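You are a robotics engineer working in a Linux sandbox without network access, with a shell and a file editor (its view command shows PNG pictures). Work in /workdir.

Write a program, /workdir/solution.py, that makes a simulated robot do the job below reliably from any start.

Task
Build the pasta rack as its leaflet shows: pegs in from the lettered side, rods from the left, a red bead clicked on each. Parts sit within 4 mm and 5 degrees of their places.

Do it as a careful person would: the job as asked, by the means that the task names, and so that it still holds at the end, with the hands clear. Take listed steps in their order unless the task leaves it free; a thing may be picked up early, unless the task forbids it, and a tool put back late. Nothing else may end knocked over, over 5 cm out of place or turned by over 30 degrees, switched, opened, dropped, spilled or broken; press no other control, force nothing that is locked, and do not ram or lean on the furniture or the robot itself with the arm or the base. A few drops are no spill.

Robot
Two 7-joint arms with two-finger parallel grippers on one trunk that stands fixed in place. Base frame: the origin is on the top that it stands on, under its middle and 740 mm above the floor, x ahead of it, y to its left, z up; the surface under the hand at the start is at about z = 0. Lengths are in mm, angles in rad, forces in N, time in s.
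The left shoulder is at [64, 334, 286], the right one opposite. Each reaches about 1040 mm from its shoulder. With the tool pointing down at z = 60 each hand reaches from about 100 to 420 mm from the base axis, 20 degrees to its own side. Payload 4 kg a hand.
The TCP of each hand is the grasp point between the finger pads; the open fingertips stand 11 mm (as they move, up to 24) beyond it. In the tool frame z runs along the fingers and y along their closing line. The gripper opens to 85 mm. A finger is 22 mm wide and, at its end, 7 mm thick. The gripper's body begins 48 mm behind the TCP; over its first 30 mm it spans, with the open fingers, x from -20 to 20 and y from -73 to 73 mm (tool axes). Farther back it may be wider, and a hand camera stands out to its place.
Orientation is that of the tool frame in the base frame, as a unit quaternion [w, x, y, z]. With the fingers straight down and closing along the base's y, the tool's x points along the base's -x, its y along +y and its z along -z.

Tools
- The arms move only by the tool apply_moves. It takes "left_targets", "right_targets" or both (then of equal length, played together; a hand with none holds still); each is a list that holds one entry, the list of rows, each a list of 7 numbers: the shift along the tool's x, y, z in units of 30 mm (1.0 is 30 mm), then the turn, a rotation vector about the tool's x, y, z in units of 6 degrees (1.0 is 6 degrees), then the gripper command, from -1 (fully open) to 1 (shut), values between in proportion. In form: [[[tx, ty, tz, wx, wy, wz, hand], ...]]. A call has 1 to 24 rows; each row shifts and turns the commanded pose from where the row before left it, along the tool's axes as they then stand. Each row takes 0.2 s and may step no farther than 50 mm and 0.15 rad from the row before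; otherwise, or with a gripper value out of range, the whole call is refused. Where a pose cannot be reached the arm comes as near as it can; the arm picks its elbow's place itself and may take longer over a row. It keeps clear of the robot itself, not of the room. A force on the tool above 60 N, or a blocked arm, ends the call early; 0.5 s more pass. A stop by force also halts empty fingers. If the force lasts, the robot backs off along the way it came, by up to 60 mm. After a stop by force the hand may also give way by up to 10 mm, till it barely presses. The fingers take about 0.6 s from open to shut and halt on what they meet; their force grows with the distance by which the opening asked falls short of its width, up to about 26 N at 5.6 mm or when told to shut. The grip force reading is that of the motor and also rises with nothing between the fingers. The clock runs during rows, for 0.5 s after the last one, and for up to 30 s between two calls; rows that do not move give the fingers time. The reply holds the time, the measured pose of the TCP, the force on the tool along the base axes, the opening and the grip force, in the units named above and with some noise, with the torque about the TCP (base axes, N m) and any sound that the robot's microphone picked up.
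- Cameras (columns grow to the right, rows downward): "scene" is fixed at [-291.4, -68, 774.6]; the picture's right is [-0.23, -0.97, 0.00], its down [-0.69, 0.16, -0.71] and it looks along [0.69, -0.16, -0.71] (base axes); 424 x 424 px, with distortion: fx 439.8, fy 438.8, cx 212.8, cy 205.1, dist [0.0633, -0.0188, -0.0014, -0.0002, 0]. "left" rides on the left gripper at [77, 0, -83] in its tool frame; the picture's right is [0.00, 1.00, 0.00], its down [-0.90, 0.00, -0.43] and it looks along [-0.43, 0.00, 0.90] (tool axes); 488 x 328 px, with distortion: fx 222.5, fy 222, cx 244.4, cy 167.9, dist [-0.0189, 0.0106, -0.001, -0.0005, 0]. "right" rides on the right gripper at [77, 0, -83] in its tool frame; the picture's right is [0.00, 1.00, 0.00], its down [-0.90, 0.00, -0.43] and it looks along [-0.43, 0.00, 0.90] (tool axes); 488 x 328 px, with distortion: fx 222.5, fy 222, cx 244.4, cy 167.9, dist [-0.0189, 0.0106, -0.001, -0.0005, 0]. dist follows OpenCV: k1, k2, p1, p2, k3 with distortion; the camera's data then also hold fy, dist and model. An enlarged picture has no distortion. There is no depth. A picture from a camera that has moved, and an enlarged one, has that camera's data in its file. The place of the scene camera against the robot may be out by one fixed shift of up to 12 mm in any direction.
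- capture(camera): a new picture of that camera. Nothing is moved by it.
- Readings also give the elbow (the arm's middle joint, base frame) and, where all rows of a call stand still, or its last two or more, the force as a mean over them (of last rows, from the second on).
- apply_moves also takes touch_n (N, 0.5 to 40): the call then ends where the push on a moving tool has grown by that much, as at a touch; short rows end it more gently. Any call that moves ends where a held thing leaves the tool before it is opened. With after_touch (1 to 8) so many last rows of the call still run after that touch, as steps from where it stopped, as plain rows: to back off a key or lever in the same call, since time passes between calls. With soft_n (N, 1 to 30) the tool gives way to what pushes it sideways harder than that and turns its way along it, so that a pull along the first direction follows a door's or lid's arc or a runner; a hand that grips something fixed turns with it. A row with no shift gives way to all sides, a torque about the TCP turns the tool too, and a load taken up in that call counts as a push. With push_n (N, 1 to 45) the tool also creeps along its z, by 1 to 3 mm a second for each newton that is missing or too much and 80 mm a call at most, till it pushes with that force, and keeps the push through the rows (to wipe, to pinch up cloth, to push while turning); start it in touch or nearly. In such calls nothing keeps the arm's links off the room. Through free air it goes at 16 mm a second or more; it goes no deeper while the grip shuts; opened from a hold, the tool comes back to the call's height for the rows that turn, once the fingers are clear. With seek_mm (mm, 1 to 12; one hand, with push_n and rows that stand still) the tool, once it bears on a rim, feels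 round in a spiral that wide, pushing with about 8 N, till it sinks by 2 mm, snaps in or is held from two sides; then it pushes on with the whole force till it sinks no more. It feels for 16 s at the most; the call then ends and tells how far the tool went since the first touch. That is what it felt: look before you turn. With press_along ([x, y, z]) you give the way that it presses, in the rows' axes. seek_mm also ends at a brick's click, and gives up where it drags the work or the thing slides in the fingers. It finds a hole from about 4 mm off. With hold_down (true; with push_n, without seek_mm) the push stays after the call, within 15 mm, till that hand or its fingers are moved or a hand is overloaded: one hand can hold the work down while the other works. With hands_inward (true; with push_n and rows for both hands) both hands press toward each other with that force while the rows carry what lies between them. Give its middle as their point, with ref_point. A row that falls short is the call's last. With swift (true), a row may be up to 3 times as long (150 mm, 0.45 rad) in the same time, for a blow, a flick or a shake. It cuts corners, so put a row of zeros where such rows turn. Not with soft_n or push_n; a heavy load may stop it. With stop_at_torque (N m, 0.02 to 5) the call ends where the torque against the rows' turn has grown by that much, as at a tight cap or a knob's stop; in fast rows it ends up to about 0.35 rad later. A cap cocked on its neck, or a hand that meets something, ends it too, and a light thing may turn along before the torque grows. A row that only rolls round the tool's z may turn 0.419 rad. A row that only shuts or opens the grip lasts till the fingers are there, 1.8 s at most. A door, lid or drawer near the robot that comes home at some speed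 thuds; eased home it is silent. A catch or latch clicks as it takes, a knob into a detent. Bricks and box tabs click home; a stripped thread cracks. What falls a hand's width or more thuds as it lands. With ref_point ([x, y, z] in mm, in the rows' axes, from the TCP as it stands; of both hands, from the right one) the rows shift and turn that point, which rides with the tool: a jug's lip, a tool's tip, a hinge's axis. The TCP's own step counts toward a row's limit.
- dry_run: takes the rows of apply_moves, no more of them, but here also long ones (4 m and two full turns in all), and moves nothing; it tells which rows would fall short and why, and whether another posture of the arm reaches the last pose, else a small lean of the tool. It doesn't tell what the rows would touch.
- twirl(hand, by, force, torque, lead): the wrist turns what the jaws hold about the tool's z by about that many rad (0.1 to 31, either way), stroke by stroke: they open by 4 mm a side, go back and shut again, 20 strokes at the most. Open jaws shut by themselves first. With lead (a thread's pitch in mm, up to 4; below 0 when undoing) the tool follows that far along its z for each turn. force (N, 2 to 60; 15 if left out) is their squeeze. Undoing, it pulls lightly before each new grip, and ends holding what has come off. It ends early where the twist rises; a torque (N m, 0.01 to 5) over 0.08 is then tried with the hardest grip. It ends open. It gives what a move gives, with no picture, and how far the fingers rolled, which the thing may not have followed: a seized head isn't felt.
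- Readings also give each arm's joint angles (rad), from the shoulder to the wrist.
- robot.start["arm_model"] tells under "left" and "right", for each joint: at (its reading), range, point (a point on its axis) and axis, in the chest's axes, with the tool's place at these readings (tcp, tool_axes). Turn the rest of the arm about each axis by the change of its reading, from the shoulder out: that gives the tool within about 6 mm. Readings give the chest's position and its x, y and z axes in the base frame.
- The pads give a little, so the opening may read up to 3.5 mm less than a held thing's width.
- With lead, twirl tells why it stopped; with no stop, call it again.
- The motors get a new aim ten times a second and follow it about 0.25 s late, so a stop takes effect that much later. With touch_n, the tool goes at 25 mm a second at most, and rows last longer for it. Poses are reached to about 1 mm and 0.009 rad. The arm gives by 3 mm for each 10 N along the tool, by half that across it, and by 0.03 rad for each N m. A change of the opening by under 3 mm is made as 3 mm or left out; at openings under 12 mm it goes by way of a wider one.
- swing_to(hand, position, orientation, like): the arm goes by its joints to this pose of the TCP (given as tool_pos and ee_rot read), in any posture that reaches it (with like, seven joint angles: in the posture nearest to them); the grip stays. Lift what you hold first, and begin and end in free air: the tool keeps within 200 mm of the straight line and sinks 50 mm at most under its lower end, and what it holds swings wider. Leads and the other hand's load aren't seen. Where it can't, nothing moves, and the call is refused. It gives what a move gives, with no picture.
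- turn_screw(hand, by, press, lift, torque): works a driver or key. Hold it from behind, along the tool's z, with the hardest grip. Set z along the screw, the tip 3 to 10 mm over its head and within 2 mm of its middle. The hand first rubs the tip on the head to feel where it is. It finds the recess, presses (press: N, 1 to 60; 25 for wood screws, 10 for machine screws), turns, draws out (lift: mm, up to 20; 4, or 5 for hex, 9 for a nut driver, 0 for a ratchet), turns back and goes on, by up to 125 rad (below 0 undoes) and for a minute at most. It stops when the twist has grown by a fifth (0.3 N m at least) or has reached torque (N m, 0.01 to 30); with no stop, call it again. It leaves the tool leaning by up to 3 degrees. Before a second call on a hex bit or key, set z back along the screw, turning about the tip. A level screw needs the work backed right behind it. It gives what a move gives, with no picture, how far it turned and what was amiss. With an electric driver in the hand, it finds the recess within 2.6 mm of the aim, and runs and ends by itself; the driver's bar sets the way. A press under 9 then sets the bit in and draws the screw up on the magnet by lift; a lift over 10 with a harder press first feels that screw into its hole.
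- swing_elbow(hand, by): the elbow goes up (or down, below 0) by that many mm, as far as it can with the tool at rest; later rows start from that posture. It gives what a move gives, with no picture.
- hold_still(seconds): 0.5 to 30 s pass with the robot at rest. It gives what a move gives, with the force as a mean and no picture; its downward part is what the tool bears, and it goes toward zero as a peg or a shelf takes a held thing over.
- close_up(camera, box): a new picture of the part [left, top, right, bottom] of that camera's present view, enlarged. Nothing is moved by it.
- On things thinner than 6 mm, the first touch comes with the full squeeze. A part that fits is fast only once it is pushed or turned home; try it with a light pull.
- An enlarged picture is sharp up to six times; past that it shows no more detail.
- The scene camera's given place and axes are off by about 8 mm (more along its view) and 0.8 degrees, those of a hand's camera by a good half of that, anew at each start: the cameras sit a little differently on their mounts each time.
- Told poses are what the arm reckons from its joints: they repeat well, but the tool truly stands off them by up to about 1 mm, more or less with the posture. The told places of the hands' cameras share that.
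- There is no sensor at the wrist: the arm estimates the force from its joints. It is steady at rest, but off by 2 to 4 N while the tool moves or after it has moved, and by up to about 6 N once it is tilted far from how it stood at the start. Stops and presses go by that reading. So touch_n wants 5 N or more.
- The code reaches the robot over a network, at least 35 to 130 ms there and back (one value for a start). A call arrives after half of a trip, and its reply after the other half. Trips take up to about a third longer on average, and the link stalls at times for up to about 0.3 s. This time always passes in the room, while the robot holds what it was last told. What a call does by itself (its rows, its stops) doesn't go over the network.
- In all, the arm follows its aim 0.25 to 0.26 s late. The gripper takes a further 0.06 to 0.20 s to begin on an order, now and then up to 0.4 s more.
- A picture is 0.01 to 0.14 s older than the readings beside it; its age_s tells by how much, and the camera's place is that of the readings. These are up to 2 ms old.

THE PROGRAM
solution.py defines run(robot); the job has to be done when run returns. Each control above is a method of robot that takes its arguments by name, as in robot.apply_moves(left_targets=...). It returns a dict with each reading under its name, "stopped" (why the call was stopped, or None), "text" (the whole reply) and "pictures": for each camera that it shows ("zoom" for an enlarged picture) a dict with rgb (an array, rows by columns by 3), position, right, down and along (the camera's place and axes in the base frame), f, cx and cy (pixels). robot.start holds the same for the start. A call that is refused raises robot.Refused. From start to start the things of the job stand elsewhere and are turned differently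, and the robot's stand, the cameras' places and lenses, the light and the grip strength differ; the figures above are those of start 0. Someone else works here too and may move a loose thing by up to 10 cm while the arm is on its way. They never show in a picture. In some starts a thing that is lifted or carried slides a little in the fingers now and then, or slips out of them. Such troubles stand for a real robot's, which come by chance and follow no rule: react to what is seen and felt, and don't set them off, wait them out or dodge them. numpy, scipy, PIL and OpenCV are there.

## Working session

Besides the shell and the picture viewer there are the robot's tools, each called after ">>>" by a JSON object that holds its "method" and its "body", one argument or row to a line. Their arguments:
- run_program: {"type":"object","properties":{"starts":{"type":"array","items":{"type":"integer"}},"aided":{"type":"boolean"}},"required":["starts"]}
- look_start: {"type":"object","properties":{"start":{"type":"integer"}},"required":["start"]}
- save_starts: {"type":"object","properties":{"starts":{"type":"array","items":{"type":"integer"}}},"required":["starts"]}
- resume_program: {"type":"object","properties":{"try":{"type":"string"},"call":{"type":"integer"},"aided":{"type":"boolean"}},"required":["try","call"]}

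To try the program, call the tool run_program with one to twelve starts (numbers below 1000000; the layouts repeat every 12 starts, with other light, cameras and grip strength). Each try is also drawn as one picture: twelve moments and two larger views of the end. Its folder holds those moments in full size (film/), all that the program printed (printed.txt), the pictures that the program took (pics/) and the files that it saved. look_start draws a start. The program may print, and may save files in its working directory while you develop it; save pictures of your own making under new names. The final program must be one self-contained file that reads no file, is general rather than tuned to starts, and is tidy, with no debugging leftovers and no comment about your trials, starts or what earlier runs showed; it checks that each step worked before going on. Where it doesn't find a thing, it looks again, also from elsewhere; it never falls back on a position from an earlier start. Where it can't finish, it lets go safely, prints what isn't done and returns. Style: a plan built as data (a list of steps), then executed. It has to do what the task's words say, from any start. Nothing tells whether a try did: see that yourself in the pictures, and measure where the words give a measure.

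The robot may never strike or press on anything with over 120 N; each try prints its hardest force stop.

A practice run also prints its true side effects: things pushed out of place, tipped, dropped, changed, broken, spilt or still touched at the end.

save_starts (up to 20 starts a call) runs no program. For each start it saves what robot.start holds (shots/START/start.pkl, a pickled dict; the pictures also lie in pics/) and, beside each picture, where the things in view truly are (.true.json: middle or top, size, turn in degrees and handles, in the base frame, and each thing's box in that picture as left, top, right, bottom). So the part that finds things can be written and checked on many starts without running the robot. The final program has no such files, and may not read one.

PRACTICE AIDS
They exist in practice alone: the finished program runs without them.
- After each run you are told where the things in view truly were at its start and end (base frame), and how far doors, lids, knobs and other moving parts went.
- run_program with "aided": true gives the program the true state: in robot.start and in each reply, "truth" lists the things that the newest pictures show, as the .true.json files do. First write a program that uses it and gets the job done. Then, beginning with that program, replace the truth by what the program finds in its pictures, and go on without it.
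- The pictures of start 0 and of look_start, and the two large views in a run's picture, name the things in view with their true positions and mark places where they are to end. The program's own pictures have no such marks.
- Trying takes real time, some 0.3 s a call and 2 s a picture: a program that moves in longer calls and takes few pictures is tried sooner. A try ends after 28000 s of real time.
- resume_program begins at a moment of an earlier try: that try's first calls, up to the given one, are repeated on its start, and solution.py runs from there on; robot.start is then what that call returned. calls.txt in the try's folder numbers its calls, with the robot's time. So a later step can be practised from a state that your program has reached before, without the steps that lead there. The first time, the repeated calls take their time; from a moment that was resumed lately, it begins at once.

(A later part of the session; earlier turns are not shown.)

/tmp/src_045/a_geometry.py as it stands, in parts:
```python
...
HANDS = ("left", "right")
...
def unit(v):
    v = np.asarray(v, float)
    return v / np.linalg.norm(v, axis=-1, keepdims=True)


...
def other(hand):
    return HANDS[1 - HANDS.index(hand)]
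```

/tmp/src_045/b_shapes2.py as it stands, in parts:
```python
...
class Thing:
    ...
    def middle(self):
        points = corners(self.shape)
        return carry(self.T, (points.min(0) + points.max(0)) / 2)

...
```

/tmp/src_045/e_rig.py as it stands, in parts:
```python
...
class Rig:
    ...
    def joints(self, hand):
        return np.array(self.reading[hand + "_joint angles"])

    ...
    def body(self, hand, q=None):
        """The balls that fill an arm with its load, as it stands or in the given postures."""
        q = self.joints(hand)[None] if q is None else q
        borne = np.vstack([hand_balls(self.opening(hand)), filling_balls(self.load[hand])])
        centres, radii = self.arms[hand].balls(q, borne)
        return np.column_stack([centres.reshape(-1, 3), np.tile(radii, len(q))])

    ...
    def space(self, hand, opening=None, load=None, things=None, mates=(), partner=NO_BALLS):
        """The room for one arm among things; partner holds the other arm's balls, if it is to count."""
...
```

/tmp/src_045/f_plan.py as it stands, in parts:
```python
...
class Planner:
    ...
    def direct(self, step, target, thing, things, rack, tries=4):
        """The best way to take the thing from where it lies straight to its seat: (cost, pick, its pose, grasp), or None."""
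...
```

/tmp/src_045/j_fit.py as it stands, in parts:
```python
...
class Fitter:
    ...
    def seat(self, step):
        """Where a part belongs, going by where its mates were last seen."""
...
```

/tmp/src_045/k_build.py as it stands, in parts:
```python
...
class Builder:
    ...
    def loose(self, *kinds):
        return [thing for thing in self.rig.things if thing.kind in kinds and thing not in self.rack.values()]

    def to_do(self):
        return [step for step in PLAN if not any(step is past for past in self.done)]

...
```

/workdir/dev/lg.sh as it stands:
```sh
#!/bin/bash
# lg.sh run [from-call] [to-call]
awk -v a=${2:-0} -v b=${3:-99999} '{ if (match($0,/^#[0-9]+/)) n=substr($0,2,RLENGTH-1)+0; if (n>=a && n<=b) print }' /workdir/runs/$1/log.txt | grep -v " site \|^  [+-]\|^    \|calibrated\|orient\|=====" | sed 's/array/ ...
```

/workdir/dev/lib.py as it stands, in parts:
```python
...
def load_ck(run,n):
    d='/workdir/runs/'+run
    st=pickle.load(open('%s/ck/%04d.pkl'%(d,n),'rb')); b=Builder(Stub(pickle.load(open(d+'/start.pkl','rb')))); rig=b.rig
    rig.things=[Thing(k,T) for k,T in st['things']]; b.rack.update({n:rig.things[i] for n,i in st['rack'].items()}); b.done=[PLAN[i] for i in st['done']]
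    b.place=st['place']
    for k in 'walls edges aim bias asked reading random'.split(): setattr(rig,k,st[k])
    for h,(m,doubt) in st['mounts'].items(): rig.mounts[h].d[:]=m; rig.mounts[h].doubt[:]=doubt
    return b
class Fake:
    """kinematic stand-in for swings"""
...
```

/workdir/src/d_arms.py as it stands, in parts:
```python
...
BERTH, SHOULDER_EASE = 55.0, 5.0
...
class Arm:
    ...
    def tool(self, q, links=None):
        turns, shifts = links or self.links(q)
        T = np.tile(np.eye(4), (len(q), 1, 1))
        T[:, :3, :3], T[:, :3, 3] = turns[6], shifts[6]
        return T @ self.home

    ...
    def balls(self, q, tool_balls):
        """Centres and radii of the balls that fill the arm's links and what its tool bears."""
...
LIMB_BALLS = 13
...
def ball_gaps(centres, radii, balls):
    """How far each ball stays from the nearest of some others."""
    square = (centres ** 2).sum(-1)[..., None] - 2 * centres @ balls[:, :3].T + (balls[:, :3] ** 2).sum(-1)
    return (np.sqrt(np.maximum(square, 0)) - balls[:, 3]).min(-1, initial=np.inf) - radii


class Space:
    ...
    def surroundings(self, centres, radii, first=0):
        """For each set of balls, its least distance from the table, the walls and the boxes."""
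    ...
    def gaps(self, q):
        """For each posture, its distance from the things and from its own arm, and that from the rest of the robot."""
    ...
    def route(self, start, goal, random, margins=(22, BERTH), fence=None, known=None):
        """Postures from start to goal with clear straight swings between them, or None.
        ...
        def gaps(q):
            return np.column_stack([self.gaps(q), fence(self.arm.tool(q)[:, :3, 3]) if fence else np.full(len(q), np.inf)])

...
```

```bash
cd /workdir; cat src/j_fit.py
```

```text
# ------------------------------------------------------------------ fitting the parts

NUDGES = ((0, 0), (0, 0), (2, 0), (-2, 0), (0, 1.3), (0, -1.3), (3.5, 0), (-3.5, 0))
FOOT_STAYS = (2, 2, 0, 0, 0, 1)
POST_SWAYS = (0.5, 0.5, 0.5, 0.8, 0.8, 1)
BAR_SWAYS = (3, 3, 0.8, 0.7, 0.7, 1.2)
SEATED = {"post": (0.5, 0.5, 1.5, 0.8, 0.8, 1), "peg": (0.8, 0.8, 2, 1, 1, 0), "bar": BAR_SWAYS,
          "rod": (1, 1, 3, 0.6, 1.2, 0), "bead": (1, 1, 2, 1, 1, 0)}
ROD_SAG = (52, 56, 88, 94, 116, 122), (0, -2.6, -2.6, 0, 0, 2.7)
ROD_STRAYS, CREEP = (3, 3, 3, 0.5, 1.2, 0.5), 15.0


def look_alike(H, slid, pinch, lens):
    """A held rod's pose if it had slid so far, and swung just so that its tip shows at the same place in the hand's camera."""
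    tip = carry(H, ROD_SHAFT * Z)
    across = np.cross(Y, tip - lens[:3, 3])
    swung = -slid * (H[:3, 2] @ across) / (np.cross(Y, tip + slid * H[:3, 2] - pinch[:3, 3]) @ across)
    return pinch @ turn(Y, np.degrees(swung)) @ inv(pinch) @ H @ shift(z=slid)


def hanging(middle, behind):
    """The pose of a rod whose head is so far behind the middle of its hole in the left bar."""
    return middle @ turn(Y, np.interp(behind, *ROD_SAG)) @ shift(z=-behind)


class Fitter:
    """Brings a held part into its seat on the rack."""

    def __init__(self, worker):
        self.worker, self.rig, self.planner = worker, worker.rig, worker.planner
        self.rack = {}
        self.seats = {step.name: step.seat for step in FITTINGS}

    def seat(self, step):
        """Where a part belongs, going by where its mates were last seen."""
        mates = [self.rack[name].T for name in step.mates]
        nominal = self.rack["foot"].T @ step.seat
        if step.kind == "bar":
            return mates[0] @ shift(z=POST_LENGTH - BAR_SINK)
        if step.kind in ("rod", "bead"):
            left, right = (self.hole(step, side + " cross bar")[:3, 3] for side in HANDS)
            hole, x = (left, -SOCKET_X) if step.kind == "rod" else (right, SOCKET_X)
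            return facing(hole, right - left, nominal[:3, 0]) @ shift(z=step.seat[0, 3] - x + BAR_SIDE)
        return nominal

    def goal(self, step, hand, short=0.0):
        """The tool's pose that holds the part so far short of its seat."""
        return self.seat(step) @ pose(-step.way * short) @ inv(self.rig.load[hand][1])

    def short(self, step, hand):
        """How far the held part is from its seat, along its way in."""
        return -(inv(self.seat(step)) @ self.rig.sighted(hand) @ self.rig.load[hand][1])[:3, 3] @ step.way

    def approach(self, step, hand, grasp):
        """Brings a held part before its seat, spun as little as may be from what was planned."""
        rig, (part, H) = self.rig, self.rig.load[hand]
        choices = [(spin, inv(H @ spin)) for spin in sorted(alike(step.kind, pose()), key=lambda spin: -spin[0, 0])]
        if np.less(apart(inv(H), grasp.G), (3, 4)).all():
            choices.insert(1, (pose(), grasp.G))
        for spin, G in choices:
            way = self.planner.fit_way(step, hand, grasp._replace(G=G), self.seat(step), rig.things, list(self.rack.values()),
                                       rig.fixed(hand), rig.joints(hand))
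            if way:
                break
        else:
            raise Trouble("no way to the seat of the %s" % step.name)
        rig.load[hand], self.worker.grasped[hand] = (part, H @ spin), self.worker.grasped[hand] @ spin
        rig.travel(way)
        if step.kind == "peg":
            self.worker.mind_ground(hand, way.poses[0][:3, 3])
        return way

    def eye_socket(self, step, hand):
        """Holds the part before its socket and measures both."""
        rig, foot = self.rig, self.rack["foot"]
        rig.slide(hand, self.goal(step, hand, step.depth + STANDOFF[step.kind]), step=10)
        view = rig.look(hand, carry(foot.T, [(step.seat[0, 3] + x, y, z) for x in (-30, 30) for y in (-50, 35) for z in (18, 80)]))
        if not self.worker.measure(view, foot, FOOT_STAYS):
            raise Trouble("the foot is not where it was")
        self.worker.measure_held(hand, view)

    def eye_post(self, step, hand):
        """Holds the bar beside the top of its post and measures both."""
        rig, post = self.rig, self.rack[step.mates[0]]
        top = post.T @ shift(z=POST_LENGTH)
        marks = carry(top, [(x, y, z) for x in (-12, 12) for y in (-18, 18) for z in (0, -30)])
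        above = self.goal(step, hand, step.depth + 15)
        beside = [moved(above, top[:3, :2] @ (x * np.sign(step.seat[0, 3]), y)) for x in (48, 62) for y in range(-90, 91, 15)]
        rig.slide(hand, max(beside, key=lambda T: rig.would_see(hand, carry(inv(T), marks), rig.opening(hand), rig.load[hand]).sum()
                            - apart(T, above)[0] / 200), step=15)
        view = rig.look(hand, marks, 20)
        if not self.worker.measure(view, post, POST_SWAYS, self.rack["foot"].T @ self.seats[step.mates[0]]):
            raise Trouble("the %s is not where it was" % step.mates[0])
        self.worker.measure_held(hand)
        rig.slide(hand, self.goal(step, hand, step.depth + 12), step=12)

    def before(self, step, hand, short, nudge):
        """Brings the part's leading end into line, so far short of its seat, but for a nudge across and along the closing line."""
        rig, goal, way = self.rig, self.goal(step, hand, short), self.seat(step)[:3, 2]
        lead = carry(rig.load[hand][1], {"peg": PEG_SHANK, "rod": ROD_SHAFT}.get(step.kind, 0) * Z)
        across = unit(np.cross(way, goal[:3, 1])) if abs(way @ goal[:3, 1]) < 0.7 else goal[:3, 0]
        return rig.settle(hand, moved(goal, nudge[0] * across + nudge[1] * np.cross(across, way)), lead)

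    def at_home(self, step, hand):
        """Whether a held bar has gone onto its post, rather than given way in the fingers."""
        self.worker.measure_held(hand)
        return self.short(step, hand) < 4 and apart(self.seat(step), self.rig.sighted(hand) @ self.rig.load[hand][1])[1] < 4

    def sink(self, step, hand, trail):
        """Lowers a post or bar gently into its seat, and starts afresh where it meets the rim."""
        rig, eye = self.rig, self.eye_socket if step.kind == "post" else self.eye_post
        for nudge in NUDGES:
            eye(step, hand)
            way = self.seat(step)[:3, :3] @ step.way
            start = self.before(step, hand, step.depth + 3, nudge)
            for touch in (9, 14):
                rig.slide(hand, moved(start, way * (step.depth + 7)), step=3, touch_n=touch)
                short = self.short(step, hand)
                note("sink %.1f" % short, rig, hand)
                if not 2 <= short <= step.depth - 4:
                    break
            if short < 8 if step.kind == "post" else short < 2 and self.at_home(step, hand):
                return
            rig.slide(hand, moved(start, -way * 9), step=6)
        raise Trouble("the %s does not go in" % step.name)

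    def track(self, hand):
        foot = self.rack["foot"]
        return self.see_foot(self.rig.look(hand, carry(foot.T, corners(foot.shape)), 40))

    def see_foot(self, view):
        """Measures the foot in a view; what stands on it is taken to have moved with it."""
        foot = self.rack["foot"]
        was = foot.T
        seen = self.worker.measure(view, foot, FOOT_STAYS)
        for name, part in self.rack.items():
            followed = foot.T @ inv(was) @ part.T
            strays = [np.linalg.norm(T[:3, 3] - (foot.T @ self.seats.get(name, pose()))[:3, 3]) for T in (followed, part.T)]
            part.T = followed if part is not foot and strays[0] < strays[1] + 1 else part.T
        return seen

    def hole(self, step, name):
        return self.rack[name].T @ shift(-BAR_SIDE, step.seat[1, 3], BAR_HOLE_Z)

    def eye_bar(self, hand, name, more=np.zeros((0, 3))):
        """Measures a cross bar in a picture that also shows some more points."""
        bar = self.rack[name]
        view = self.rig.look(hand, np.vstack([carry(bar.T, corners(bar.shape)), more]), 25)
        if not self.worker.measure(view, bar, BAR_SWAYS, self.rack["foot"].T @ self.seats[name], BAR_HOLE_Z * Z):
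            raise Trouble("the %s is not where it was" % name)
        return view

    def mouth(self, step):
        """How far a peg or rod is from its seat when its tip reaches the hole."""
        if step.kind == "peg":
            return step.depth
        return ROD_SHAFT - (inv(self.seat(step)) @ self.hole(step, step.mates[0]))[2, 3]

    def eye_hole(self, step, hand):
        """Measures what the held peg or rod is to go into."""
        if step.kind == "rod":
            return self.eye_bar(hand, step.mates[0], carry(self.seat(step), [(0, 0, ROD_SHAFT - self.mouth(step) - 50)]))
        if not self.track(hand):
            raise Trouble("the foot is not where it was")

    def eye_rod(self, step, hand, own, avoid):
        """Measures the held rod against its bar, in the hand's own view and from aside with the other hand's camera."""
        rig, helper, name = self.rig, other(hand), step.mates[0]
        bar, hole, (rod, H) = self.rack[name], self.hole(step, name), rig.load[hand]
        rod.T = rig.sighted(hand) @ H
        marks = np.vstack([carry(rod.T, [(0, 0, ROD_SHAFT), (0, 0, ROD_SHAFT - 35)]), carry(bar.T, [(0, y, BAR_HEIGHT) for y in (-105, 105)])])

        def dislike(axes, along):
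            x, y, z = (along @ hole[:3, :3]).T
            return 3 * abs(abs(y) - 0.75) + abs(x) + 100 * ((x < -0.55) | (abs(y) < 0.45))

        if not rig.watch(helper, marks, (240, 300), slopes=(30, 40, 55), avoid=avoid, dislike=dislike):
            return
        aside = rig.look(helper, np.vstack([carry(bar.T, corners(bar.shape)), marks]), 25)
        aside.slack = Loose(pose(), (3, 3, 3, 0.3, 0.3, 0.3))
        sight = Sight(aside, bar.shape, lambda: aside.of(bar.T), self.worker.screens(aside, bar))
        matched, tool = fit([sight], [aside.slack]), rig.sighted(hand)
        note("aside", "bar", sight, aside.slack, matched)

        def sights(loose):
            return [Sight(view, rod.shape, lambda view=view: view.of(tool @ loose.T), self.worker.screens(view, rod)) for view in (own, aside)]

        pinch = self.worker.pinch[hand]
        guesses = [(0.02 * abs(pitch), Loose(H, ROD_STRAYS, pinch, (0, 0, 0, 0, pitch, 0))) for pitch in (0, -1.5, 1.5, -3, 3)]
        guesses += [(0.04, Loose(look_alike(H, slid, pinch, rig.lens[hand]), ROD_STRAYS, pinch)) for slid in (-4, 4, -8, 8, -13, 13)]
        held, result = best_fit(sights, guesses, 0.8)
        note("own", "rod", sights(held)[0], held, result); note("aside", "rod", sights(held)[1], held, result)
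        note("tip shift", carry(inv(hole) @ tool @ held.T, ROD_SHAFT * Z) - carry(inv(hole) @ tool @ H, ROD_SHAFT * Z))
        if matched.good and result.good:
            rig.load[hand], self.worker.grasped[hand] = (rod, held.T), held.T

    def upright(self, step, hand):
        """Measures what a peg or rod is going into, and tells whether that still stands as it should."""
        try:
            self.eye_hole(step, hand)
        except Trouble:
            return False
        return abs(self.rack[step.mates[0]].T[2, 0]) < np.radians(1.8)

    def advance(self, step, hand, start):
        """Pushes a peg or rod in from 3 mm before its hole, and tells whether it went in or pushed the rack along."""
        way, stride, inside = self.seat(step)[:3, 2], 15, -3
        for _ in range(8):
            start = moved(start, stride * way)
            self.rig.slide(hand, start, step=4, touch_n=10)
            note("pushed", self.rig, hand); step.kind == "peg" and note("other", self.rig.force(other(hand)))
            if not self.upright(step, hand):
                return False
            short = self.short(step, hand)
            note("inside", np.array([inside + stride, self.mouth(step) - short, short]))
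            if self.mouth(step) - short < inside + stride - 6.5:
                return False
            if short < 1.5 or stride < 8:
                return short < 6
            inside = self.mouth(step) - short
            stride = min(short, 42 if inside > 18 else 13)
        return False

    def thread(self, step, hand, trail):
        """Feeds a peg or rod into its hole. The rack is too light for the arm to feel a miss, so the camera watches."""
        rig = self.rig
        for attempt, nudge in enumerate(NUDGES):
            if step.action == "thread" or attempt:
                self.track(hand)
            rig.slide(hand, rig.trimmed(hand, self.goal(step, hand, self.mouth(step) + STANDOFF[step.kind])), step=6, touch_n=10)
            view = self.eye_hole(step, hand)
            as_taken = self.worker.measure_held(hand, view, step.action == "feed")
            if step.kind == "rod" and (attempt == 1 or not as_taken):
                self.eye_rod(step, hand, view, rig.body(hand, trail[::2]))
            start = self.before(step, hand, self.mouth(step) + 3, nudge)
            if self.advance(step, hand, start):
                return
            rig.slide(hand, moved(start, -9 * self.seat(step)[:3, 2]), step=4)
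            self.eye_hole(step, hand)
        raise Trouble("%s does not go into the %s" % (step.name, step.mates[0]))

    def steady(self, post, helper, avoid):
        """Has the helper's shut fingertips bear down on a post, and tells whether there is a way to.

        The arm gives twice as much along the tool as across it, so it moves aslant to push straight down.
        """
        rig = self.rig
        way = self.planner.pressing(helper, facing(carry(post.T, POST_LENGTH * Z), -Z, X), rig.things, avoid)
        if way:
            rig.grip(helper, 0)
            rig.travel(way)
            at = rig.trimmed(helper, way.poses[1])
            down = unit(-Z - at[:3, 2] * at[2, 2])
            rig.slide(helper, moved(at, -7 * down), step=10)
            if rig.slide(helper, moved(at, 7 * down), step=1.5, touch_n=7):
                note("touched", rig, helper)
                rig.play({helper: rig.rows(helper, [rig.aim[helper]], 5, 6)}, push_n=20, hold_down=True, press_along=(down @ at[:3, :3]).tolist())
            note("steadied", rig, helper)
        return bool(way)

    def pin(self, step, hand, trail):
        """Threads a peg and pushes it home, while the other hand keeps the light foot from sliding."""
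        rig, helper = self.rig, other(hand)
        self.track(hand)
        steadied = self.steady(self.rack[step.mates[1]], helper, rig.body(hand, trail[::2]))
        try:
            self.thread(step, hand, trail)
            rig.slide(hand, moved(rig.aim[hand], 5 * self.seat(step)[:3, 2]), step=1.5, touch_n=7)
            note("home", rig, hand); note("   other", rig, helper)
        finally:
            if steadied:
                rig.slide(helper, moved(rig.aim[helper], 40 * Z), step=6)

    def hang(self, step):
        """Reckons with a partly threaded rod's hanging askew in the left bar, and gives the pose of the hole's middle."""
        rod, middle = self.rack[step.name], self.seat(step._replace(seat=self.seats[step.name])) @ shift(z=BAR_SIDE)
        rod.T = hanging(middle, -(inv(middle) @ rod.T)[2, 3])
        return middle

    def regrip(self, step):
        """Grips a half threaded rod beyond the left bar."""
        rig, rod = self.rig, self.rack[step.name]
        middle = self.hang(step)
        found = self.planner.feeding(rod, self.seat(step), rig.things)
        if not found:
            raise Trouble("no way to feed %s home" % step.name)
        way, grasp = found
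        hand = way.hand
        rig.grip(hand, grasp.opening)
        rig.travel(way)
        rig.call("hold_still", seconds=0.5)
        view = rig.look(hand, carry(rod.T, [(0, 0, ROD_SHAFT + 10), (0, 0, ROD_SHAFT - 100)]), 25)
        if not self.worker.measure(view, rod, (0, 1, 2, 1, 0, 0), rod.T, carry(inv(rod.T), middle[:3, 3]), ASKEW):
            raise Trouble("%s is not where it was" % step.name)
        at = rig.trimmed(hand, rod.T @ grasp.G)
        rig.slide(hand, moved(at, 25 * Z), step=15)
        if rig.slide(hand, at, step=5, touch_n=10):
            rig.slide(hand, moved(at, 55 * Z))
            raise Trouble("the fingers met something on their way to %s" % step.name)
        self.worker.close(hand, rod, grasp)
        return way, grasp

    def back(self, step, helper, avoid):
        """Sets the helper's shut fingertips against the rod's head, far enough to take up the left post's play."""
        rig, rod, feed = self.rig, self.rack[step.mates[0]], step._replace(kind="rod", seat=self.seats[step.mates[0]])
        way = self.planner.pressing(helper, rod.T @ shift(z=-ROD_HEAD), rig.things, avoid)
        if not way:
            raise Trouble("no way to hold %s against its bead" % step.mates[0])
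        G = inv(rod.T) @ way.poses[1]
        rig.grip(helper, 0)
        rig.travel(way)
        rig.call("hold_still", seconds=0.5)
        self.eye_bar(helper, "left cross bar")
        rod.T = self.seat(feed)
        rod.T = rod.T @ shift(z=max((inv(rod.T) @ self.rack["foot"].T @ feed.seat)[2, 3] + 3, 0.5))
        rig.slide(helper, rig.trimmed(helper, rod.T @ shift(z=-15) @ G), step=10)
        rig.slide(helper, rig.trimmed(helper, rod.T @ G), step=3, touch_n=8)
        note("backed", rig, helper)
        self.eye_bar(helper, "left cross bar")

    def press(self, step, hand):
        """Presses a bead that sits on its rod's tip till it snaps, while the other hand holds its ground; tells whether it did."""
        rig, helper, along = self.rig, other(hand), self.seat(step)[:3, 2]
        ground = rig.tool(helper)[:3, 3]
        for _ in range(14):
            if "snap" in rig.heard or rig.force(hand) @ along > 45 or self.short(step, hand) < -9:
                break
            yielded = np.clip((ground - rig.tool(helper)[:3, 3]) @ along, -1.2, 1.2)
            rig.play({h: rig.rows(h, [moved(rig.aim[h], along * (sign * 1.5 + yielded))], 5, 2) for h, sign in ((hand, -1), (helper, 1))})
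            note("press %.1f" % self.short(step, hand), rig, hand); note("   other", rig, helper)
        snapped = "snap" in rig.heard
        rig.play({h: rig.rows(h, [moved(rig.aim[h], along * (along @ (rig.tool(h) - rig.aim[h])[:3, 3]))], 5, 3) for h in HANDS})
        note("eased %.1f" % self.short(step, hand), rig, hand)
        return snapped

    def click(self, step, hand, trail):
        """Sets a bead on its rod's tip and presses it home against the other hand's fingertips."""
        rig, helper, rod = self.rig, other(hand), self.rack[step.mates[0]]
        as_taken = rig.load[hand][1]
        self.track(hand)
        self.back(step, helper, rig.body(hand, trail[::2]))
        try:
            for nudge in NUDGES:
                rig.slide(hand, self.goal(step, hand, step.depth + STANDOFF["bead"]), step=10)
                self.worker.measure_held(hand, self.eye_bar(hand, "right cross bar"))
                if not np.less(apart(rig.load[hand][1], as_taken), (3, 8)).all():
                    raise Trouble("%s has shifted in the fingers" % step.name)
                clear = carry(inv(self.seat(step)) @ rod.T, ROD_SHAFT * Z)[2] + 5
                start, rig.heard = self.before(step, hand, clear, nudge), ""
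                rig.slide(hand, moved(start, (2 - clear) * self.seat(step)[:3, 2]), step=2, touch_n=6)
                note("set %.1f of %.1f" % (self.short(step, hand), clear - 5), rig, hand)
                if self.short(step, hand) < clear - 14 and self.press(step, hand):
                    return
            raise Trouble("%s does not click home" % step.name)
        finally:
            rig.slide(helper, moved(rig.aim[helper], -35 * rod.T[:3, 2]), step=12)

    def lacks(self, step):
        """How far a fitted part is from its seat, along its way in."""
        return -(inv(self.seat(step)) @ self.rack[step.name].T)[:3, 3] @ step.way

    def crept_back(self, step, view):
        """Tells whether a view shows that a fed rod has crept back from its seat, and if so notes where it is."""
        rod, middle = self.rack[step.name], self.seat(step) @ shift(z=BAR_SIDE)
        screens = self.worker.screens(view, rod)
        guesses = [(0.15 * (out > CREEP), Loose(hanging(middle, BAR_SIDE + out), (2, 2, 3, 0.6 + 3 * abs(side), 1.2, 0), middle, (0, 0, 0, 3 * side, 0, 0)))
                   for out in range(0, 130, 10) for side in ((0,) if out < step.depth else (0, -1, 1))]
        loose, result = best_fit(lambda loose: [Sight(view, rod.shape, lambda: view.of(loose.T), screens)], guesses, 0.7)
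        crept = (inv(self.seat(step)) @ loose.T)[2, 3] < -CREEP and result.count > 50 and result.support + result.weakest > 1.3
        note("creep", "rod", Sight(view, rod.shape, lambda: view.of(loose.T), screens), loose, result); note("creep", (crept, (inv(self.seat(step)) @ loose.T)[2, 3].round(1)))
        if crept:
            rod.T = loose.T
        return crept

    def see_part(self, step, view):
        """Measures a fitted part in a view, and tells whether it shows in its seat, or a rod at least in the left bar."""
        part, seat, pivot = self.rack[step.name], self.seat(step), np.zeros(3)
        if step.kind == "bar":
            seat, pivot = self.rack["foot"].T @ step.seat, BAR_HOLE_Z * Z
        if step.action == "thread":
            middle = self.hang(step)
            seat, pivot = part.T, (inv(part.T) @ middle)[:3, 3]
        seen = self.worker.measure(view, part, SEATED[step.kind], seat, pivot)
        note("seated " + step.name, (seen, untwist(inv(self.seat(step)) @ part.T), untwist(inv(self.rack["foot"].T @ step.seat) @ part.T)))
        if step.kind not in ("post", "bar"):
            part.T = seat @ shift(z=np.clip((inv(seat) @ part.T)[2, 3], -2, 2) * (step.action != "thread"))
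        return seen is not None and step.action == "feed" and self.crept_back(step, view) or seen

    def back_out(self, step, hand):
        """Draws a held part clear of its seat, if it is in it; a rod that was being fed goes back halfway."""
        rig, seat = self.rig, self.seat(step)
        clear = ROD_SHAFT - ROD_FIRST if step.action == "feed" else (self.mouth(step) if step.kind == "rod" else step.depth) + 25
        inside = clear - self.short(step, hand)
        if inside > 0 and np.linalg.norm(carry(inv(seat) @ rig.sighted(hand) @ rig.load[hand][1], np.zeros(3))[:2]) < 15:
            rig.slide(hand, moved(rig.aim[hand], -inside * seat[:3, :3] @ step.way), step=4, touch_n=15)
```

```bash
cd /workdir; cat src/i_survey.py; cat dev/notes.py dev/y2.py; head -c 1500 dev/proto.py
```

```text
# ------------------------------------------------------------------ surveying the table

STOCK = ({"leaflet": 1}, {"foot": 1}, {"rod": 5}, {"rest": 1}, {"bar": 2, "post": 2}, {"bead": 5}, {"peg": 2})
SURE, LIKELY, BACK = 1.25, 0.85, 480.0


def slab(height):
    """Stands for whatever may be on the table, as long as that isn't known."""
    return Thing("slab", pose(), Shape().bulk((1190, 0, height / 2), (2000, 4000, height)))


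def unlike(views):
    """A rating of camera poses that is the worse the more they are turned like those of the views."""
    return lambda axes, along: sum(5 * np.exp((axes * view.camera[:3, :3]).sum((1, 2)) - 3) for view in views) + 0 * along[:, 0]


class Surveyor:
    """Looks round, finds the things on the table and learns how the cameras sit."""

    def __init__(self, rig):
        self.rig, self.sights, self.foot_places = rig, [], []

    @property
    def known(self):
        return [thing for thing in self.rig.things if thing.kind in SHAPES]

    def missing(self, kinds):
        counts = {kind: count - sum(thing.kind == kind for thing in self.rig.things) for kind, count in kinds.items()}
        return {kind: count for kind, count in counts.items() if count > 0}

    def bound(self, views, doubt):
        """Takes all sides of the table but the robot's own for walls, which can't be where the arms are."""
        rig, sides = self.rig, table_sides(views)
        balls = np.vstack([rig.body(hand) for hand in HANDS] + [arm.column for arm in rig.arms.values()])
        rig.edges = sides
        rig.walls = [(normal, max(offset - doubt, (balls[:, :3] @ normal + balls[:, 3]).max() + 14)) for normal, offset in sides[1:]]
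        rig.walls.append((-X, BACK))

    def peer(self, points, distances, hands=HANDS, **options):
        """A view of the points from the free hand that is best placed for it, or None."""
        rig = self.rig
        for hand in sorted(hands, key=lambda hand: np.linalg.norm(points.mean(0) - rig.arms[hand].shoulder - 200 * X)):
            try:
                if hand not in rig.busy and rig.watch(hand, points, distances, **options):
                    return rig.look(hand, points if len(points) > 1 else None, 40)
            except Trouble as trouble:
                note("peer %s" % trouble, rig, hand)
        return None

    def look_round(self, views, wanted=True, rough=()):
        """Adds views from above till the wanted plots on the table have each shown in two of them."""
        rig, tried, tall = self.rig, np.zeros(PLOTS.shape[:2], bool), screening(self.known)
        near = np.min([np.linalg.norm(PLOTS - arm.shoulder[:2], axis=-1) for arm in rig.arms.values()], 0)
        wanted = wanted & (near > 70) & (near < 900) & (np.linalg.norm(PLOTS + (20, 0), axis=-1) > 85)
        for thing in self.known:
            wanted &= ~section(thing, 10, PLOTS)
        cover = sum(np.minimum(regard(view, 10, tall)[1], 0.5) for view in views)
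        for _ in range(16):
            table = np.all([PLOTS @ normal[:2] < offset - 20 for normal, offset in rig.edges], 0)
            lack = np.clip(0.85 - cover, 0, 1) * (wanted & table & ~tried)
            lack = cv2.GaussianBlur(lack * (1 + 0.2 * rig.random.random(lack.shape)), (0, 0), 7) * (lack > 0)
            if lack.max() < 0.1:
                break
            spot = PLOTS[np.unravel_index(lack.argmax(), lack.shape)]
            tried |= np.linalg.norm(PLOTS - spot, axis=-1) < 110
            view = self.peer(np.array([(*spot, 10)]), (470, 560), slopes=(89, 75, 62), dislike=lambda axes, along: 6 + 6 * along[:, 2])
            if view:
                views.append(view)
                cover = cover + np.minimum(regard(view, 10, tall)[1], 0.5)
                if rough:
                    self.bound(views + rough, 30)

    def pick_out(self, kinds, views):
        """The things of these kinds, so many of each, that fit the views best and lie clear of each other; with their marks."""
        found = [entry for kind, count in kinds.items() for entry in candidates(kind, count, views, self.known, self.rig.edges)]
        chosen = {}
        for mark, thing, score, result in sorted(found, key=lambda entry: -entry[0]):
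            wanted = sum(t.kind == thing.kind for t in chosen) < kinds[thing.kind]
            if wanted and mark > LIKELY and all(overlap(thing, t) < 6 for t in [*chosen, *self.known]):
                note("cand", thing, mark, score, (result, mark > SURE))
                chosen[thing] = mark
        return chosen

    def look_over(self, thing, views, dislike=lambda axes, along: 0, **options):
        """Adds a close view of a thing, from another side than in the close views so far."""
        earlier = unlike([view for view in views if view.subject is not None and np.linalg.norm(view.subject - thing.middle) < 30
                          and view.hand in options.get("hands", HANDS)])
        view = self.peer(carry(thing.T, corners(thing.shape)), (280, 350, 440), **options,
                         dislike=lambda axes, along: earlier(axes, along) + dislike(axes, along))
        if view:
            view.subject = thing.middle
            views.append(view)
        return view

    def orient(self, thing, views):
        """Settles which way round a thing lies, by its holes or letters, and notes whether the views leave any doubt.

        A hole can be faint, so a blank end is proof only where the other end stands on the table.
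        """
        poses, boxes = (thing.T, thing.T @ TELLS[thing.kind].flip), boxes_of(t for t in self.known if t is not thing)
        patches = [(carry(T, centre), T[:3, :3] @ unit(np.cross(a, b))) for T in poses for centre, a, b in TELLS[thing.kind].patches]
        level = 0.2 if thing.kind == "bead" and not can_roll(thing.kind, thing.T) else 0.07

        def dislike(axes, along):
            return np.min([6 + 6 * along @ normal + 6 * behind_boxes(centre, thing.middle - 300 * along, boxes, 3) for centre, normal in patches], 0)

        for looks_left in (3, 2, 1, 0):
            marks = [[mark for view in views for mark in darkness(view, thing, T, self.known)] for T in poses]
            note("orient " + thing.kind, [np.round(m, 2) for m in marks])
            lead = np.subtract(*(np.median(found) - level if found else 0 for found in marks))
            if abs(lead) > 0.12 or not looks_left:
                break
            view = self.look_over(thing, views, dislike, slopes=(35, 50, 70, 89))
            if view:
                loose = Loose(thing.T, ON_TABLE, pose(thing.middle))
                if fit(sights_of(thing, loose, [view], self.known), [loose]).good:
                    poses = loose.T, loose.T @ TELLS[thing.kind].flip
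        thing.T, thing.sure = poses[int(lead < 0)], abs(lead) > 0.12

    def study(self, thing):
        """Settles from close by how a thing lies; from afar, a standing and a lying bead look alike."""
        views, pivot = [], pose(thing.middle)
        if thing.kind == "bead" and all(self.look_over(thing, views, slopes=(50, 65, 80)) for _ in range(2)):
            fits = []
            for T in (on_table(*thing.middle[:2], yaw) @ centred("bead", lie.T) for lie in LIES["bead"] for yaw in range(0, lie.period, 30)):
                looses = [Loose(T, (8, 8, 0, 0, 0, 20), pivot) for _ in views]
                results = [fit(sights_of(thing, loose, [view], self.known), [loose]) for loose, view in zip(looses, views)]
                fits.append((np.mean([result[:2] for result in results]), looses[np.argmax([result.support for result in results])].T))
            support, T = max(fits, key=lambda entry: entry[0])
            note("study", (support, untwist(T)))
            thing.T = T if support > 0.55 else thing.T
        self.orient(thing, views)

    def take_stock(self, views, groups=STOCK):
        """Adds what is missing to the known things, as far as the views and some closer ones show it; tells whether that was all."""
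        for kinds in groups:
            for looks_left in (2, 1, 0):
                found = self.pick_out(self.missing(kinds), views)
                sure = [thing for thing, mark in found.items() if mark > (SURE if looks_left else SURE - 0.15)]
                self.rig.things += sure
                for thing in sure:
                    if thing.kind in TELLS:
                        self.orient(thing, views)
                if not looks_left or not [thing for thing in found if thing not in sure and self.look_over(thing, views, slopes=(60, 75, 89))]:
                    break
        return not any(self.missing(kinds) for kinds in groups)

    def views_of(self, thing):
        """Views of a thing, one after another: from where the hands are, and then from elsewhere."""
        rig, points, views = self.rig, carry(thing.T, corners(thing.shape)), []
        for hand in sorted(HANDS, key=lambda hand: np.linalg.norm(rig.eye(hand) - thing.middle)):
            shows = rig.would_see(hand, carry(inv(rig.tool(hand)), points), rig.opening(hand), rig.load[hand])
            if shows.mean() > 0.45 and np.linalg.norm(rig.eye(hand) - thing.middle) < 480:
                yield rig.look(hand, points, 25)
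        while len(views) < 3 and self.look_over(thing, views, slopes=(35, 50, 65, 80)):
            yield views[-1]

    def recount(self, place, loose):
        """Looks afresh, round a place and then ever wider, for what is missing and what of the loose things has moved."""
        views, before = [], list(self.rig.things)
        for radius in (170, 450, 3000):
            self.look_round(views, np.linalg.norm(PLOTS - place[:2], axis=-1) < radius)
            for thing in [thing for thing in loose if thing in self.rig.things]:
                at = Loose(thing.T, ON_TABLE, pose(thing.middle))
                sights = [sight for sight in sights_of(thing, at, best_views(views, thing, 3), self.known) if len(sight.outline()[0]) > 40]
                result = sights and fit(sights, [at])
                if sights and result.count >= 20 and not result.good:
                    note("gone " + thing.kind, (thing.middle, result))
                    self.rig.things.remove(thing)
            if self.take_stock(views):
                break
        for thing in self.rig.things:
            thing.sure &= thing in before or thing.kind != "bead"

    def find_rack(self, foot, parts):
        """Looks afresh for the foot, which has been moved with the parts on it."""
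        views = []
        self.look_round(views, np.linalg.norm(PLOTS - foot.middle[:2], axis=-1) < 260)
        found = candidates("foot", 1, views, [thing for thing in self.known if thing not in parts], self.rig.edges)
        mark, seen, *_ = max(found, key=lambda entry: entry[0], default=(0, None))
        if mark < LIKELY:
            raise Trouble("the foot is not to be found")
        note("cand", seen, mark, _[0], (_[1], True))
        change = min((seen.T, seen.T @ turn(Z, 180)), key=lambda T: apart(T, foot.T)[1]) @ inv(foot.T)
        for part in parts:
            part.T = change @ part.T

    def lock_on(self, foot, loose, view):
        """The foot's sight in a view, paired with its edges wherever near they show, however the camera sits; or None."""
        if len(sights_of(foot, loose, [view], self.known)[0].outline()[0]) < 100:
            return None
        pivot = pose(foot.middle, view.camera[:3, :3])
        own, result = best_fit(lambda own: sights_of(foot, own, [view], self.known),
                               [(0, Loose(foot.T, (15, 15, 15, 1, 1, 1), pivot, (x, y, 0, 0, 0, 0))) for x, y in RING], 0.8)
        sight, = sights_of(foot, own, [view], self.known)
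        sight.match(1.5)
        sight.place = lambda: view.of(loose.T)
        return sight if result.good else None

    def calibrate(self, foot, views, more):
        """Fits the cameras' mounts and the foot's place together, to the views and so many close ones from each hand."""
        rig, loose = self.rig, Loose(foot.T, (15, 15, 0.3, 0.1, 0.1, 4))
        self.foot_places.append(loose)
        looses, fresh = [*self.foot_places, *rig.mounts.values()], list(views)
        for hand in sorted(HANDS, key=lambda hand: np.linalg.norm(rig.arms[hand].shoulder - foot.middle)):
            for _ in range(more):
                fresh.append(self.look_over(foot, views, hands=(hand,)))
                self.sights += filter(None, (self.lock_on(foot, loose, view) for view in fresh if view))
                for reach in (40, 15, 5) * bool(self.sights):
                    adjust(self.sights, looses, reach)
                foot.T, fresh = loose.T, []
        if not all(sum(sight.view.hand == hand for sight in self.sights) > 1 for hand in HANDS):
            raise Trouble("the foot does not show well enough in both hands' cameras")
        for reach in (8, 4, 2):
            result = adjust(self.sights, looses + [sight.view.slack for sight in self.sights], reach)
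        foot.T = loose.T
        note("calibrated", foot, self.sights, rig.mounts, result)

    def survey(self):
        """The first look at the table, with all that is on it still unknown."""
        rig, self.sights, self.foot_places = self.rig, [], []
        first = [rig.view(picture, camera) for camera, picture in rig.robot.start["pictures"].items()]
        views, scene = [view for view in first if view.hand], [view for view in first if not view.hand]
        self.bound(first, 30)
        rig.play({hand: rig.rows(hand, [moved(rig.aim[hand], max(350 - rig.aim[hand][2, 3], 0) * Z)], 30, 4) for hand in HANDS})
        rig.things = [slab(275)]
        self.look_round(views, rough=scene)
        self.bound(views + scene, 5)
        for kinds in STOCK[:2]:
            rig.things += self.pick_out(kinds, views)
        if self.missing({**STOCK[0], **STOCK[1]}):
            raise Trouble("the foot or the leaflet is not to be seen")
        _, leaflet, foot = rig.things
        rig.things = [slab(70), leaflet, foot]
        self.calibrate(foot, views, 4)
        self.orient(foot, views)
        rig.things.remove(leaflet)
        rig.things += self.pick_out(STOCK[0], views) or [leaflet]
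        if not self.take_stock(views):
            self.look_round(views)
            self.take_stock(views)
        rig.things = self.known


RIG=[None]; LOG=[None]
def log(*a):
    if LOG[0]: print(*a,file=LOG[0],flush=True)
    else: print(*a)
def say(rig,tag,hand):
    r=rig.reading
    txt=[l for l in r['text'].splitlines() if not l.startswith(('left_','right_','chest','clock','stopped')) and 'joints allow' not in l]
    log('#%d %s t=%.1f pos'%(rig.robot.n,tag,r['clock']),rig.tool(hand)[:3,3],'F',rig.force(hand),'open',rig.opening(hand),r[hand+'_grasp_force'],'|',r['stopped'],'|',txt)
def note(tag,a,b=None,c=None,r=None):
    rig=RIG[0]
    if b is None: log('#%d'%(rig.robot.n if rig else 0),tag,a)
    elif tag=='cand': log('  %s %s mid'%('+' if r[1] else '-',a.kind),a.middle.round(1),'yaw %.1f mark %.2f score %.2f sup %.2f %.2f'%(heading(a.T[:3,0] if a.T[2,2]>.9 else a.T[:3,2]),b,c,*r[0][:2]))
    elif tag=='calibrated':
        log('calibrated',untwist(a.T),'sup %.2f %.2f'%r[:2],' '.join('%s%d'%(s.view.hand[0],100*np.mean((np.abs(s.errors())<1.2)*(s.trust>.3))) for s in b))
        for h,m in c.items(): log('   ',h,m.d,m.doubt)
    elif isinstance(b,(Sight,list)):
        if rig: overlay(rig,b if isinstance(b,list) else [b],tag+'_'+a)
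        log('#%d %s %s sup %.2f %.2f n %d'%(rig.robot.n if rig else 0,tag,a,*r),c.d,'WIDE'*int(c.leeway.max()>9))
    elif c is not None: log('#%d'%a.robot.n,tag,b,a.joints(b),'->',c,a.tool(b)[:3,3],a.arms[b].tool(c[None])[0,:3,3])
    else: say(a,tag,b)


RESUME=None
def checkpoint(b):
    rig=b.rig; th=rig.things
    st=dict(things=[(t.kind,t.T) for t in th],rack={n:th.index(t) for n,t in b.rack.items() if t in th},done=[[i for i,s in enumerate(PLAN) if s is p][0] for p in b.done],
        place=b.place,walls=rig.walls,edges=rig.edges,mounts={h:(m.d,m.doubt) for h,m in rig.mounts.items()},aim=rig.aim,bias=rig.bias,asked=rig.asked,
        reading={k:v for k,v in rig.reading.items() if k!='pictures'},n=rig.robot.n,random=rig.random)
    if not os.path.exists('ck'): os.mkdir('ck')
    pickle.dump(st,open('ck/%04d.pkl'%rig.robot.n,'wb'))
def restore(robot,d,n):
    st=pickle.load(open('%s/ck/%04d.pkl'%(d,n),'rb')); robot.start=pickle.load(open(d+'/start.pkl','rb')); robot.n=st['n']
    b=Builder(robot); rig=b.rig
    rig.things=[Thing(k,T) for k,T in st['things']]; b.rack.update({n:rig.things[i] for n,i in st['rack'].items()}); b.done=[PLAN[i] for i in st['done']]
    b.place=st['place']
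    for k in 'walls edges aim bias asked reading random'.split(): setattr(rig,k,st[k])
    for h,(m,doubt) in st['mounts'].items(): rig.mounts[h].d[:]=m; rig.mounts[h].doubt[:]=doubt
    return b
import os,traceback
_note=note
def note(tag,*a):
    if tag.startswith('STEP') and BUILDER[0]:
        checkpoint(BUILDER[0]); log('======== cpu %.0f'%time.process_time())
    _note(tag,*a)
BUILDER=[None]
def run(robot):
    robot=Counted(robot); LOG[0]=open('log.txt','w')
    b=restore(robot,*RESUME) if RESUME else Builder(robot)
    pickle.dump(robot.start,open('start.pkl','wb'))
    RIG[0]=b.rig; BUILDER[0]=b
    try:
        b.build(); b.finish()
    except Exception:
        log(traceback.format_exc()); print(traceback.format_exc()[-900:])
    print('t=%.0f calls %d cpu %.0f'%(b.rig.reading['clock'],robot.n,time.process_time()))

import pickle,time
np.set_printoptions(precision=2, suppress=True, linewidth=170)
def lying(kind,x,y,yaw):
    # truth convention: z axis of the part lies along (sin yaw, -cos yaw)
    d=np.array([np.sin(np.radians(yaw)),-np.cos(np.radians(yaw)),0])
    mid,z={'post':(115,9),'peg':((PEG_SHANK-PEG_HEAD)/2,8),'rod':((ROD_SHAFT-ROD_HEAD)/2,18.5)}[kind]
    return Thing(kind,facing(np.array([x,y,z])-d*mid,d,Z))
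def start10(rig):
    t=[Thing('foot',on_table(283.5,57.5,-93.8)),lying('post',521,-237,92+90*0),lying('post',460,-289,92),Thing('bar',on_table(393,-183,2)),Thing('bar',on_table(334,-255,-6)),
       lying('peg',249,-380,85),lying('peg',324,-465,108)]+[lying('rod',x,392.4,0) for x in (257,303,349,395,441)]+[Thing('bead',on_table(x,y,0)) for x,y in [(257,-128),(88,-181),(146,-208),(142,-350),(133,-302)]]
    for p in t[1:3]:
        m=p.middle; p.T=moved(turn(Z,-90)@moved(p.T,-m),m)
    t.append(Thing('leaflet',on_table(615,80,0),Shape().bulk((0,0,133),(200,470,266))))
    t.append(Thing('rest',on_table(349,401,0),Shape().bulk((0,80,7),(220,14,14)).bulk((0,-80,7),(220,14,14)).bulk((0,0,4),(20,160,8))))
    rig.things=t; rig.walls=[(X,740),(-Y,720)]; rig.edges=[(-X,55),(Y,750)]
    rig.mounts['left'].pivot=twist(np.array([1.64,0.88,15.63,0.17,-0.35,-0.16]))
    rig.mounts['right'].pivot=twist(np.array([3.98,-0.74,-2.97,-0.36,0.15,-0.23]))
    return t
def watch(rig,hand,target,along,dist,downs=None):
    ways=[]
    sp=rig.space(hand,load=rig.load[hand],partner=rig.body(oth
```

```bash
cd /workdir; W=150 dev/lg.sh 045_start79 375 425 | head -70
```

```text
#376 lifted t=752.2 pos [249.6 15.5 112.2] F [-0.5 -1.7 -0.4] open 28.0 40.7 
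#377 held bar sup 0.97 0.93 n 118 [-0.03 0.48 0.07 0.01 -0.17 -0.12] 
#385 measure post sup 0.97 0.86 n 58 [ 0.02 0.05 0. -0.34 -0.06 -0.03] 
#386 held bar sup 0.99 0.98 n 118 [-0.03 0.49 -0.09 0.01 -0.29 -0.12] 
#389 sink -0.0 t=778.3 pos [340.2 416.1 274.1] F [-0.3 -2.7 2. ] open 28.0 41.0 | TOUCH9 | []
#390 held bar sup 0.99 0.89 n 118 [-0.02 0.48 -0.06 0.01 -0.3 -0.11] 
#393 measure bar sup 1.00 1.00 n 162 [ 0.24 0.68 -0.41 -0.03 0. 0.04] 
#393 seated left cross bar (True, ([ 0.44, -0.63, -0.41, 0.3 , 0.07, 0.07]), ([ 0.24, 0.67, -0.41, -0.03, 0. , 0.04]))
#393 STEP right cross bar sink 782.0
#393 fetch right cross bar ('right', 27, ([-0., 6., 42.]), ([ 224., -287., 22.]))
#394 TROUBLE no clear route for the right arm
#395 peer no clear route for the right arm t=797.8 pos [ 192.5 -69.7 1163.4] F [-1.8 2.7 -2.3] open 40.0 0.0 
#401 peer no clear route for the right arm t=820.5 pos [ 62.6 -39.6 1164.2] F [ 0.7 2.1 -4.1] open 40.0 0.2 
#409 measure foot sup 0.94 0.86 n 540 [-0.45 -0.29 0. 0. 0. 0.13] 
#413 measure bar sup 0.98 0.94 n 361 [ 0.07 0.89 -0.36 -0.09 0.37 0.01] 
#413 seated left cross bar (True, ([ 0.07, -0.45, -0.36, 0.24, 0.43, 0.04]), ([-0.13, 0.84, -0.36, -0.09, 0.37, 0.01]))
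#416 measure peg sup 0.97 0.78 n 43 [ 0.28 -0.4 0.95 -0.13 -0.07 -0. ] WIDE
#416 seated right peg (True, ([ 0.28, -0.4 , 0.95, -0.13, -0.07, -0. ]), ([ 0.28, -0.4 , 0.95, -0.13, -0.07, -0. ]))
#419 measure peg sup 0.98 0.81 n 51 [-0.67 0.53 0.41 0.07 0.03 -0. ] WIDE
#419 seated left peg (True, ([-0.67, 0.53, 0.41, 0.07, 0.03, -0. ]), ([-0.67, 0.53, 0.41, 0.07, 0.03, -0. ]))
#419 STEP right cross bar sink 856.7
#419 fetch right cross bar ('left', 15, ([12., 42., 21.]), ([ 222., -286., 14.]))
#420 TROUBLE no place to rest the right arm
#420 peer no clear route for the right arm t=858.9 pos [ 62.6 -39.7 1164.2] F [-0.1 1.8 -4.4] open 40.0 0.1 
#425 peer no clear route for the right arm t=899.2 pos [ 62.6 -39.8 1164.2] F [-0.3 2.4 -4.1] open 40.0 0.1 
```

```bash
cd /workdir; cat > dev/x40.py <<'E'
exec(open('/workdir/dev/lib.py').read())
b=load_ck('045_start79',393); rig=b.rig; Fake(rig)
for h in HANDS: print(h, rig.joints(h), rig.tool(h)[:3,3])
step=b.to_do()[0]; print(step.name)
parts=b.loose('bar'); target=b.fitter.seat(step); rack=list(b.rack.values())
found=b.planner.direct(step,target,parts[0],rig.things,rack)
_,pick,T,grasp=found
print(pick.hand,pick.trail[0],pick.poses[0][:3,3])
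hand=pick.hand
sp=rig.space(hand,partner=rig.body(other(hand)))
print('gaps now',sp.gaps(rig.joints(hand)[None]),'goal',sp.gaps(pick.trail[:1]))
sp0=rig.space(hand)
print('gaps now',sp0.gaps(rig.joints(hand)[None]),'goal',sp0.gaps(pick.trail[:1]))
for m in ((22,BERTH),(22,20),(12,8)):
  for k in range(3):
    t=time.time(); r=sp.route(rig.joints(hand),pick.trail[0],rig.random,m); print(m,None if r is None else len(r),time.time()-t)
E
OMP_NUM_THREADS=1 python dev/x40.py; grep -n "refused\|astray" runs/045_start79/log.txt | head -20 | cut -c1-200
```

```text
left [ 0.35  0.42  0.81  1.52 -0.09  1.74  0.5 ] [360.  415.5 313.8]
right [ 1.13  0.15 -0.09  0.9  -0.09 -1.2  -2.14] [ 192.6  -69.5 1163.4]
right cross bar
right [-2.44 -0.69 -1.91  2.33 -0.65  1.21 -2.61] [ 218.96 -284.36  111.81]
gaps now [[ 31.42 209.52]] goal [[  4.97 226.13]]
gaps now [[ 31.42 216.8 ]] goal [[  4.97 226.13]]
(22, 55.0) None 1.9446041584014893
(22, 55.0) None 1.954345703125
(22, 55.0) None 1.9078028202056885
(22, 20) None 1.9560017585754395
(22, 20) None 1.9687390327453613
(22, 20) None 1.9640214443206787
(12, 8) None 2.123312473297119
(12, 8) None 2.118384599685669
(12, 8) None 2.19541335105896
49:#154 astray right [-0.12  0.54 -2.19  1.41 -0.96  1.81  1.21] -> [ 0.31  0.81 -2.44  1.42 -0.51  1.44  0.86] [ -97.7 -255.5  724.1] [ -97.99 -255.24  723.85]
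50:#155 astray right [ 0.1   0.72 -2.12  1.38 -0.96  1.73  0.97] -> [ 0.28  0.88 -2.32  1.39 -0.71  1.52  0.8 ] [ -37.5 -238.4  759.4] [ -37.39 -239.14  759.21]
51:#158 astray right [ 0.21  0.84 -1.41  1.44 -0.66  1.63  0.82] -> [ 0.21  1.02 -1.68  1.44 -0.44  1.49  0.61] [ 51.2  17.6 539.5] [ 51.72  17.37 539.84]
92:#262 refused left [-0.8  -0.3  -0.01  0.89 -0.21  1.21 -2.48] -> [-0.34 -0.09 -0.19  1.15 -0.75  0.66 -2.31] [348.7 535.7 880.4] [590.62 268.23 853.61]
```

```bash
cd /workdir; cat >> dev/x40.py <<'E'
q=pick.trail[0]; arm=rig.arms[hand]
c,r=arm.balls(q[None],sp.tool_balls)
print('surr',sp.surroundings(c,r),'col',ball_gaps(c[:,8:],r[8:],arm.column).min(1)-8)
own=np.linalg.norm(c[:,LIMB_BALLS:,None]-c[:,None,:8],axis=-1)-r[:8]; print('own',(own.min(2)-r[LIMB_BALLS:]).min(1))
print(c[0,:13].round(), arm.shoulder, rig.walls, arm.low,arm.high)
rng=np.random.default_rng(0)
for q0 in (q,rig.joints(hand)):
  d=unit(rng.normal(size=(500,7)))
  g=np.array([sp.gaps(q0+d*s)[:,0] for s in (.05,.1,.2,.4,.6)])
  print(np.percentile(g,[10,50,90],axis=1))
for t in rig.things: print(t.kind,t.middle.round())
E
sed -i 's/^for m in ((22,BERTH),(22,20),(12,8)):/for m in ():/' dev/x40.py; OMP_NUM_THREADS=1 python dev/x40.py
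```

```text
left [ 0.35  0.42  0.81  1.52 -0.09  1.74  0.5 ] [360.  415.5 313.8]
right [ 1.13  0.15 -0.09  0.9  -0.09 -1.2  -2.14] [ 192.6  -69.5 1163.4]
right cross bar
right [-2.44 -0.69 -1.91  2.33 -0.65  1.21 -2.61] [ 218.96 -284.36  111.81]
gaps now [[ 31.42 209.52]] goal [[  4.97 226.13]]
gaps now [[ 31.42 216.8 ]] goal [[  4.97 226.13]]
surr [4.97] col [51.46]
own [54.14]
[[  87. -299.  334.]
 [ 116. -273.  379.]
 [ 144. -247.  425.]
 [ 173. -221.  470.]
 [ 202. -195.  515.]
 [ 230. -169.  561.]
 [ 259. -143.  606.]
 [ 276. -185.  562.]
 [ 289. -219.  527.]
 [ 302. -253.  493.]
 [ 315. -287.  458.]
 [ 328. -320.  423.]
 [ 341. -354.  388.]] [  59.87 -330.02  285.7 ] [(array([-0., -1.,  0.]), np.float64(427.0)), (array([1., 0., 0.]), np.float64(691.0)), (array([0., 1., 0.]), np.float64(1036.0)), (array([-1., -0., -0.]), 480.0)] [-3.05 -2.2  -3.05  0.03 -3.05 -2.04 -3.05] [3.05 2.2  3.05 2.53 3.05 2.04 3.05]
[[ -3.04 -10.84 -25.84 -61.42 -99.75]
 [  4.64   4.31   2.87 -10.26 -25.68]
 [ 13.81  22.84  30.25  43.57  48.53]]
[[ 30.03  28.64  25.82  -4.75 -44.7 ]
 [ 31.39  31.35  31.24  31.02  30.71]
 [ 32.93  34.41  37.36  43.16  48.92]]
foot [332. 301.  27.]
leaflet [519. 358. 132.]
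rod [356. 677.  18.]
rod [310. 678.  18.]
rod [218. 679.  18.]
rod [172. 680.  18.]
rod [264. 678.  18.]
rest [265. 679.   7.]
post [330. 187. 135.]
post [334. 416. 135.]
bar [ 224. -287.   22.]
bar [334. 415. 253.]
bead [121. 186.  10.]
bead [146.  48.  10.]
bead [  92. -140.   10.]
bead [50. 86. 10.]
bead [174. 103.  10.]
peg [322. 416.  39.]
peg [318. 186.  39.]
```

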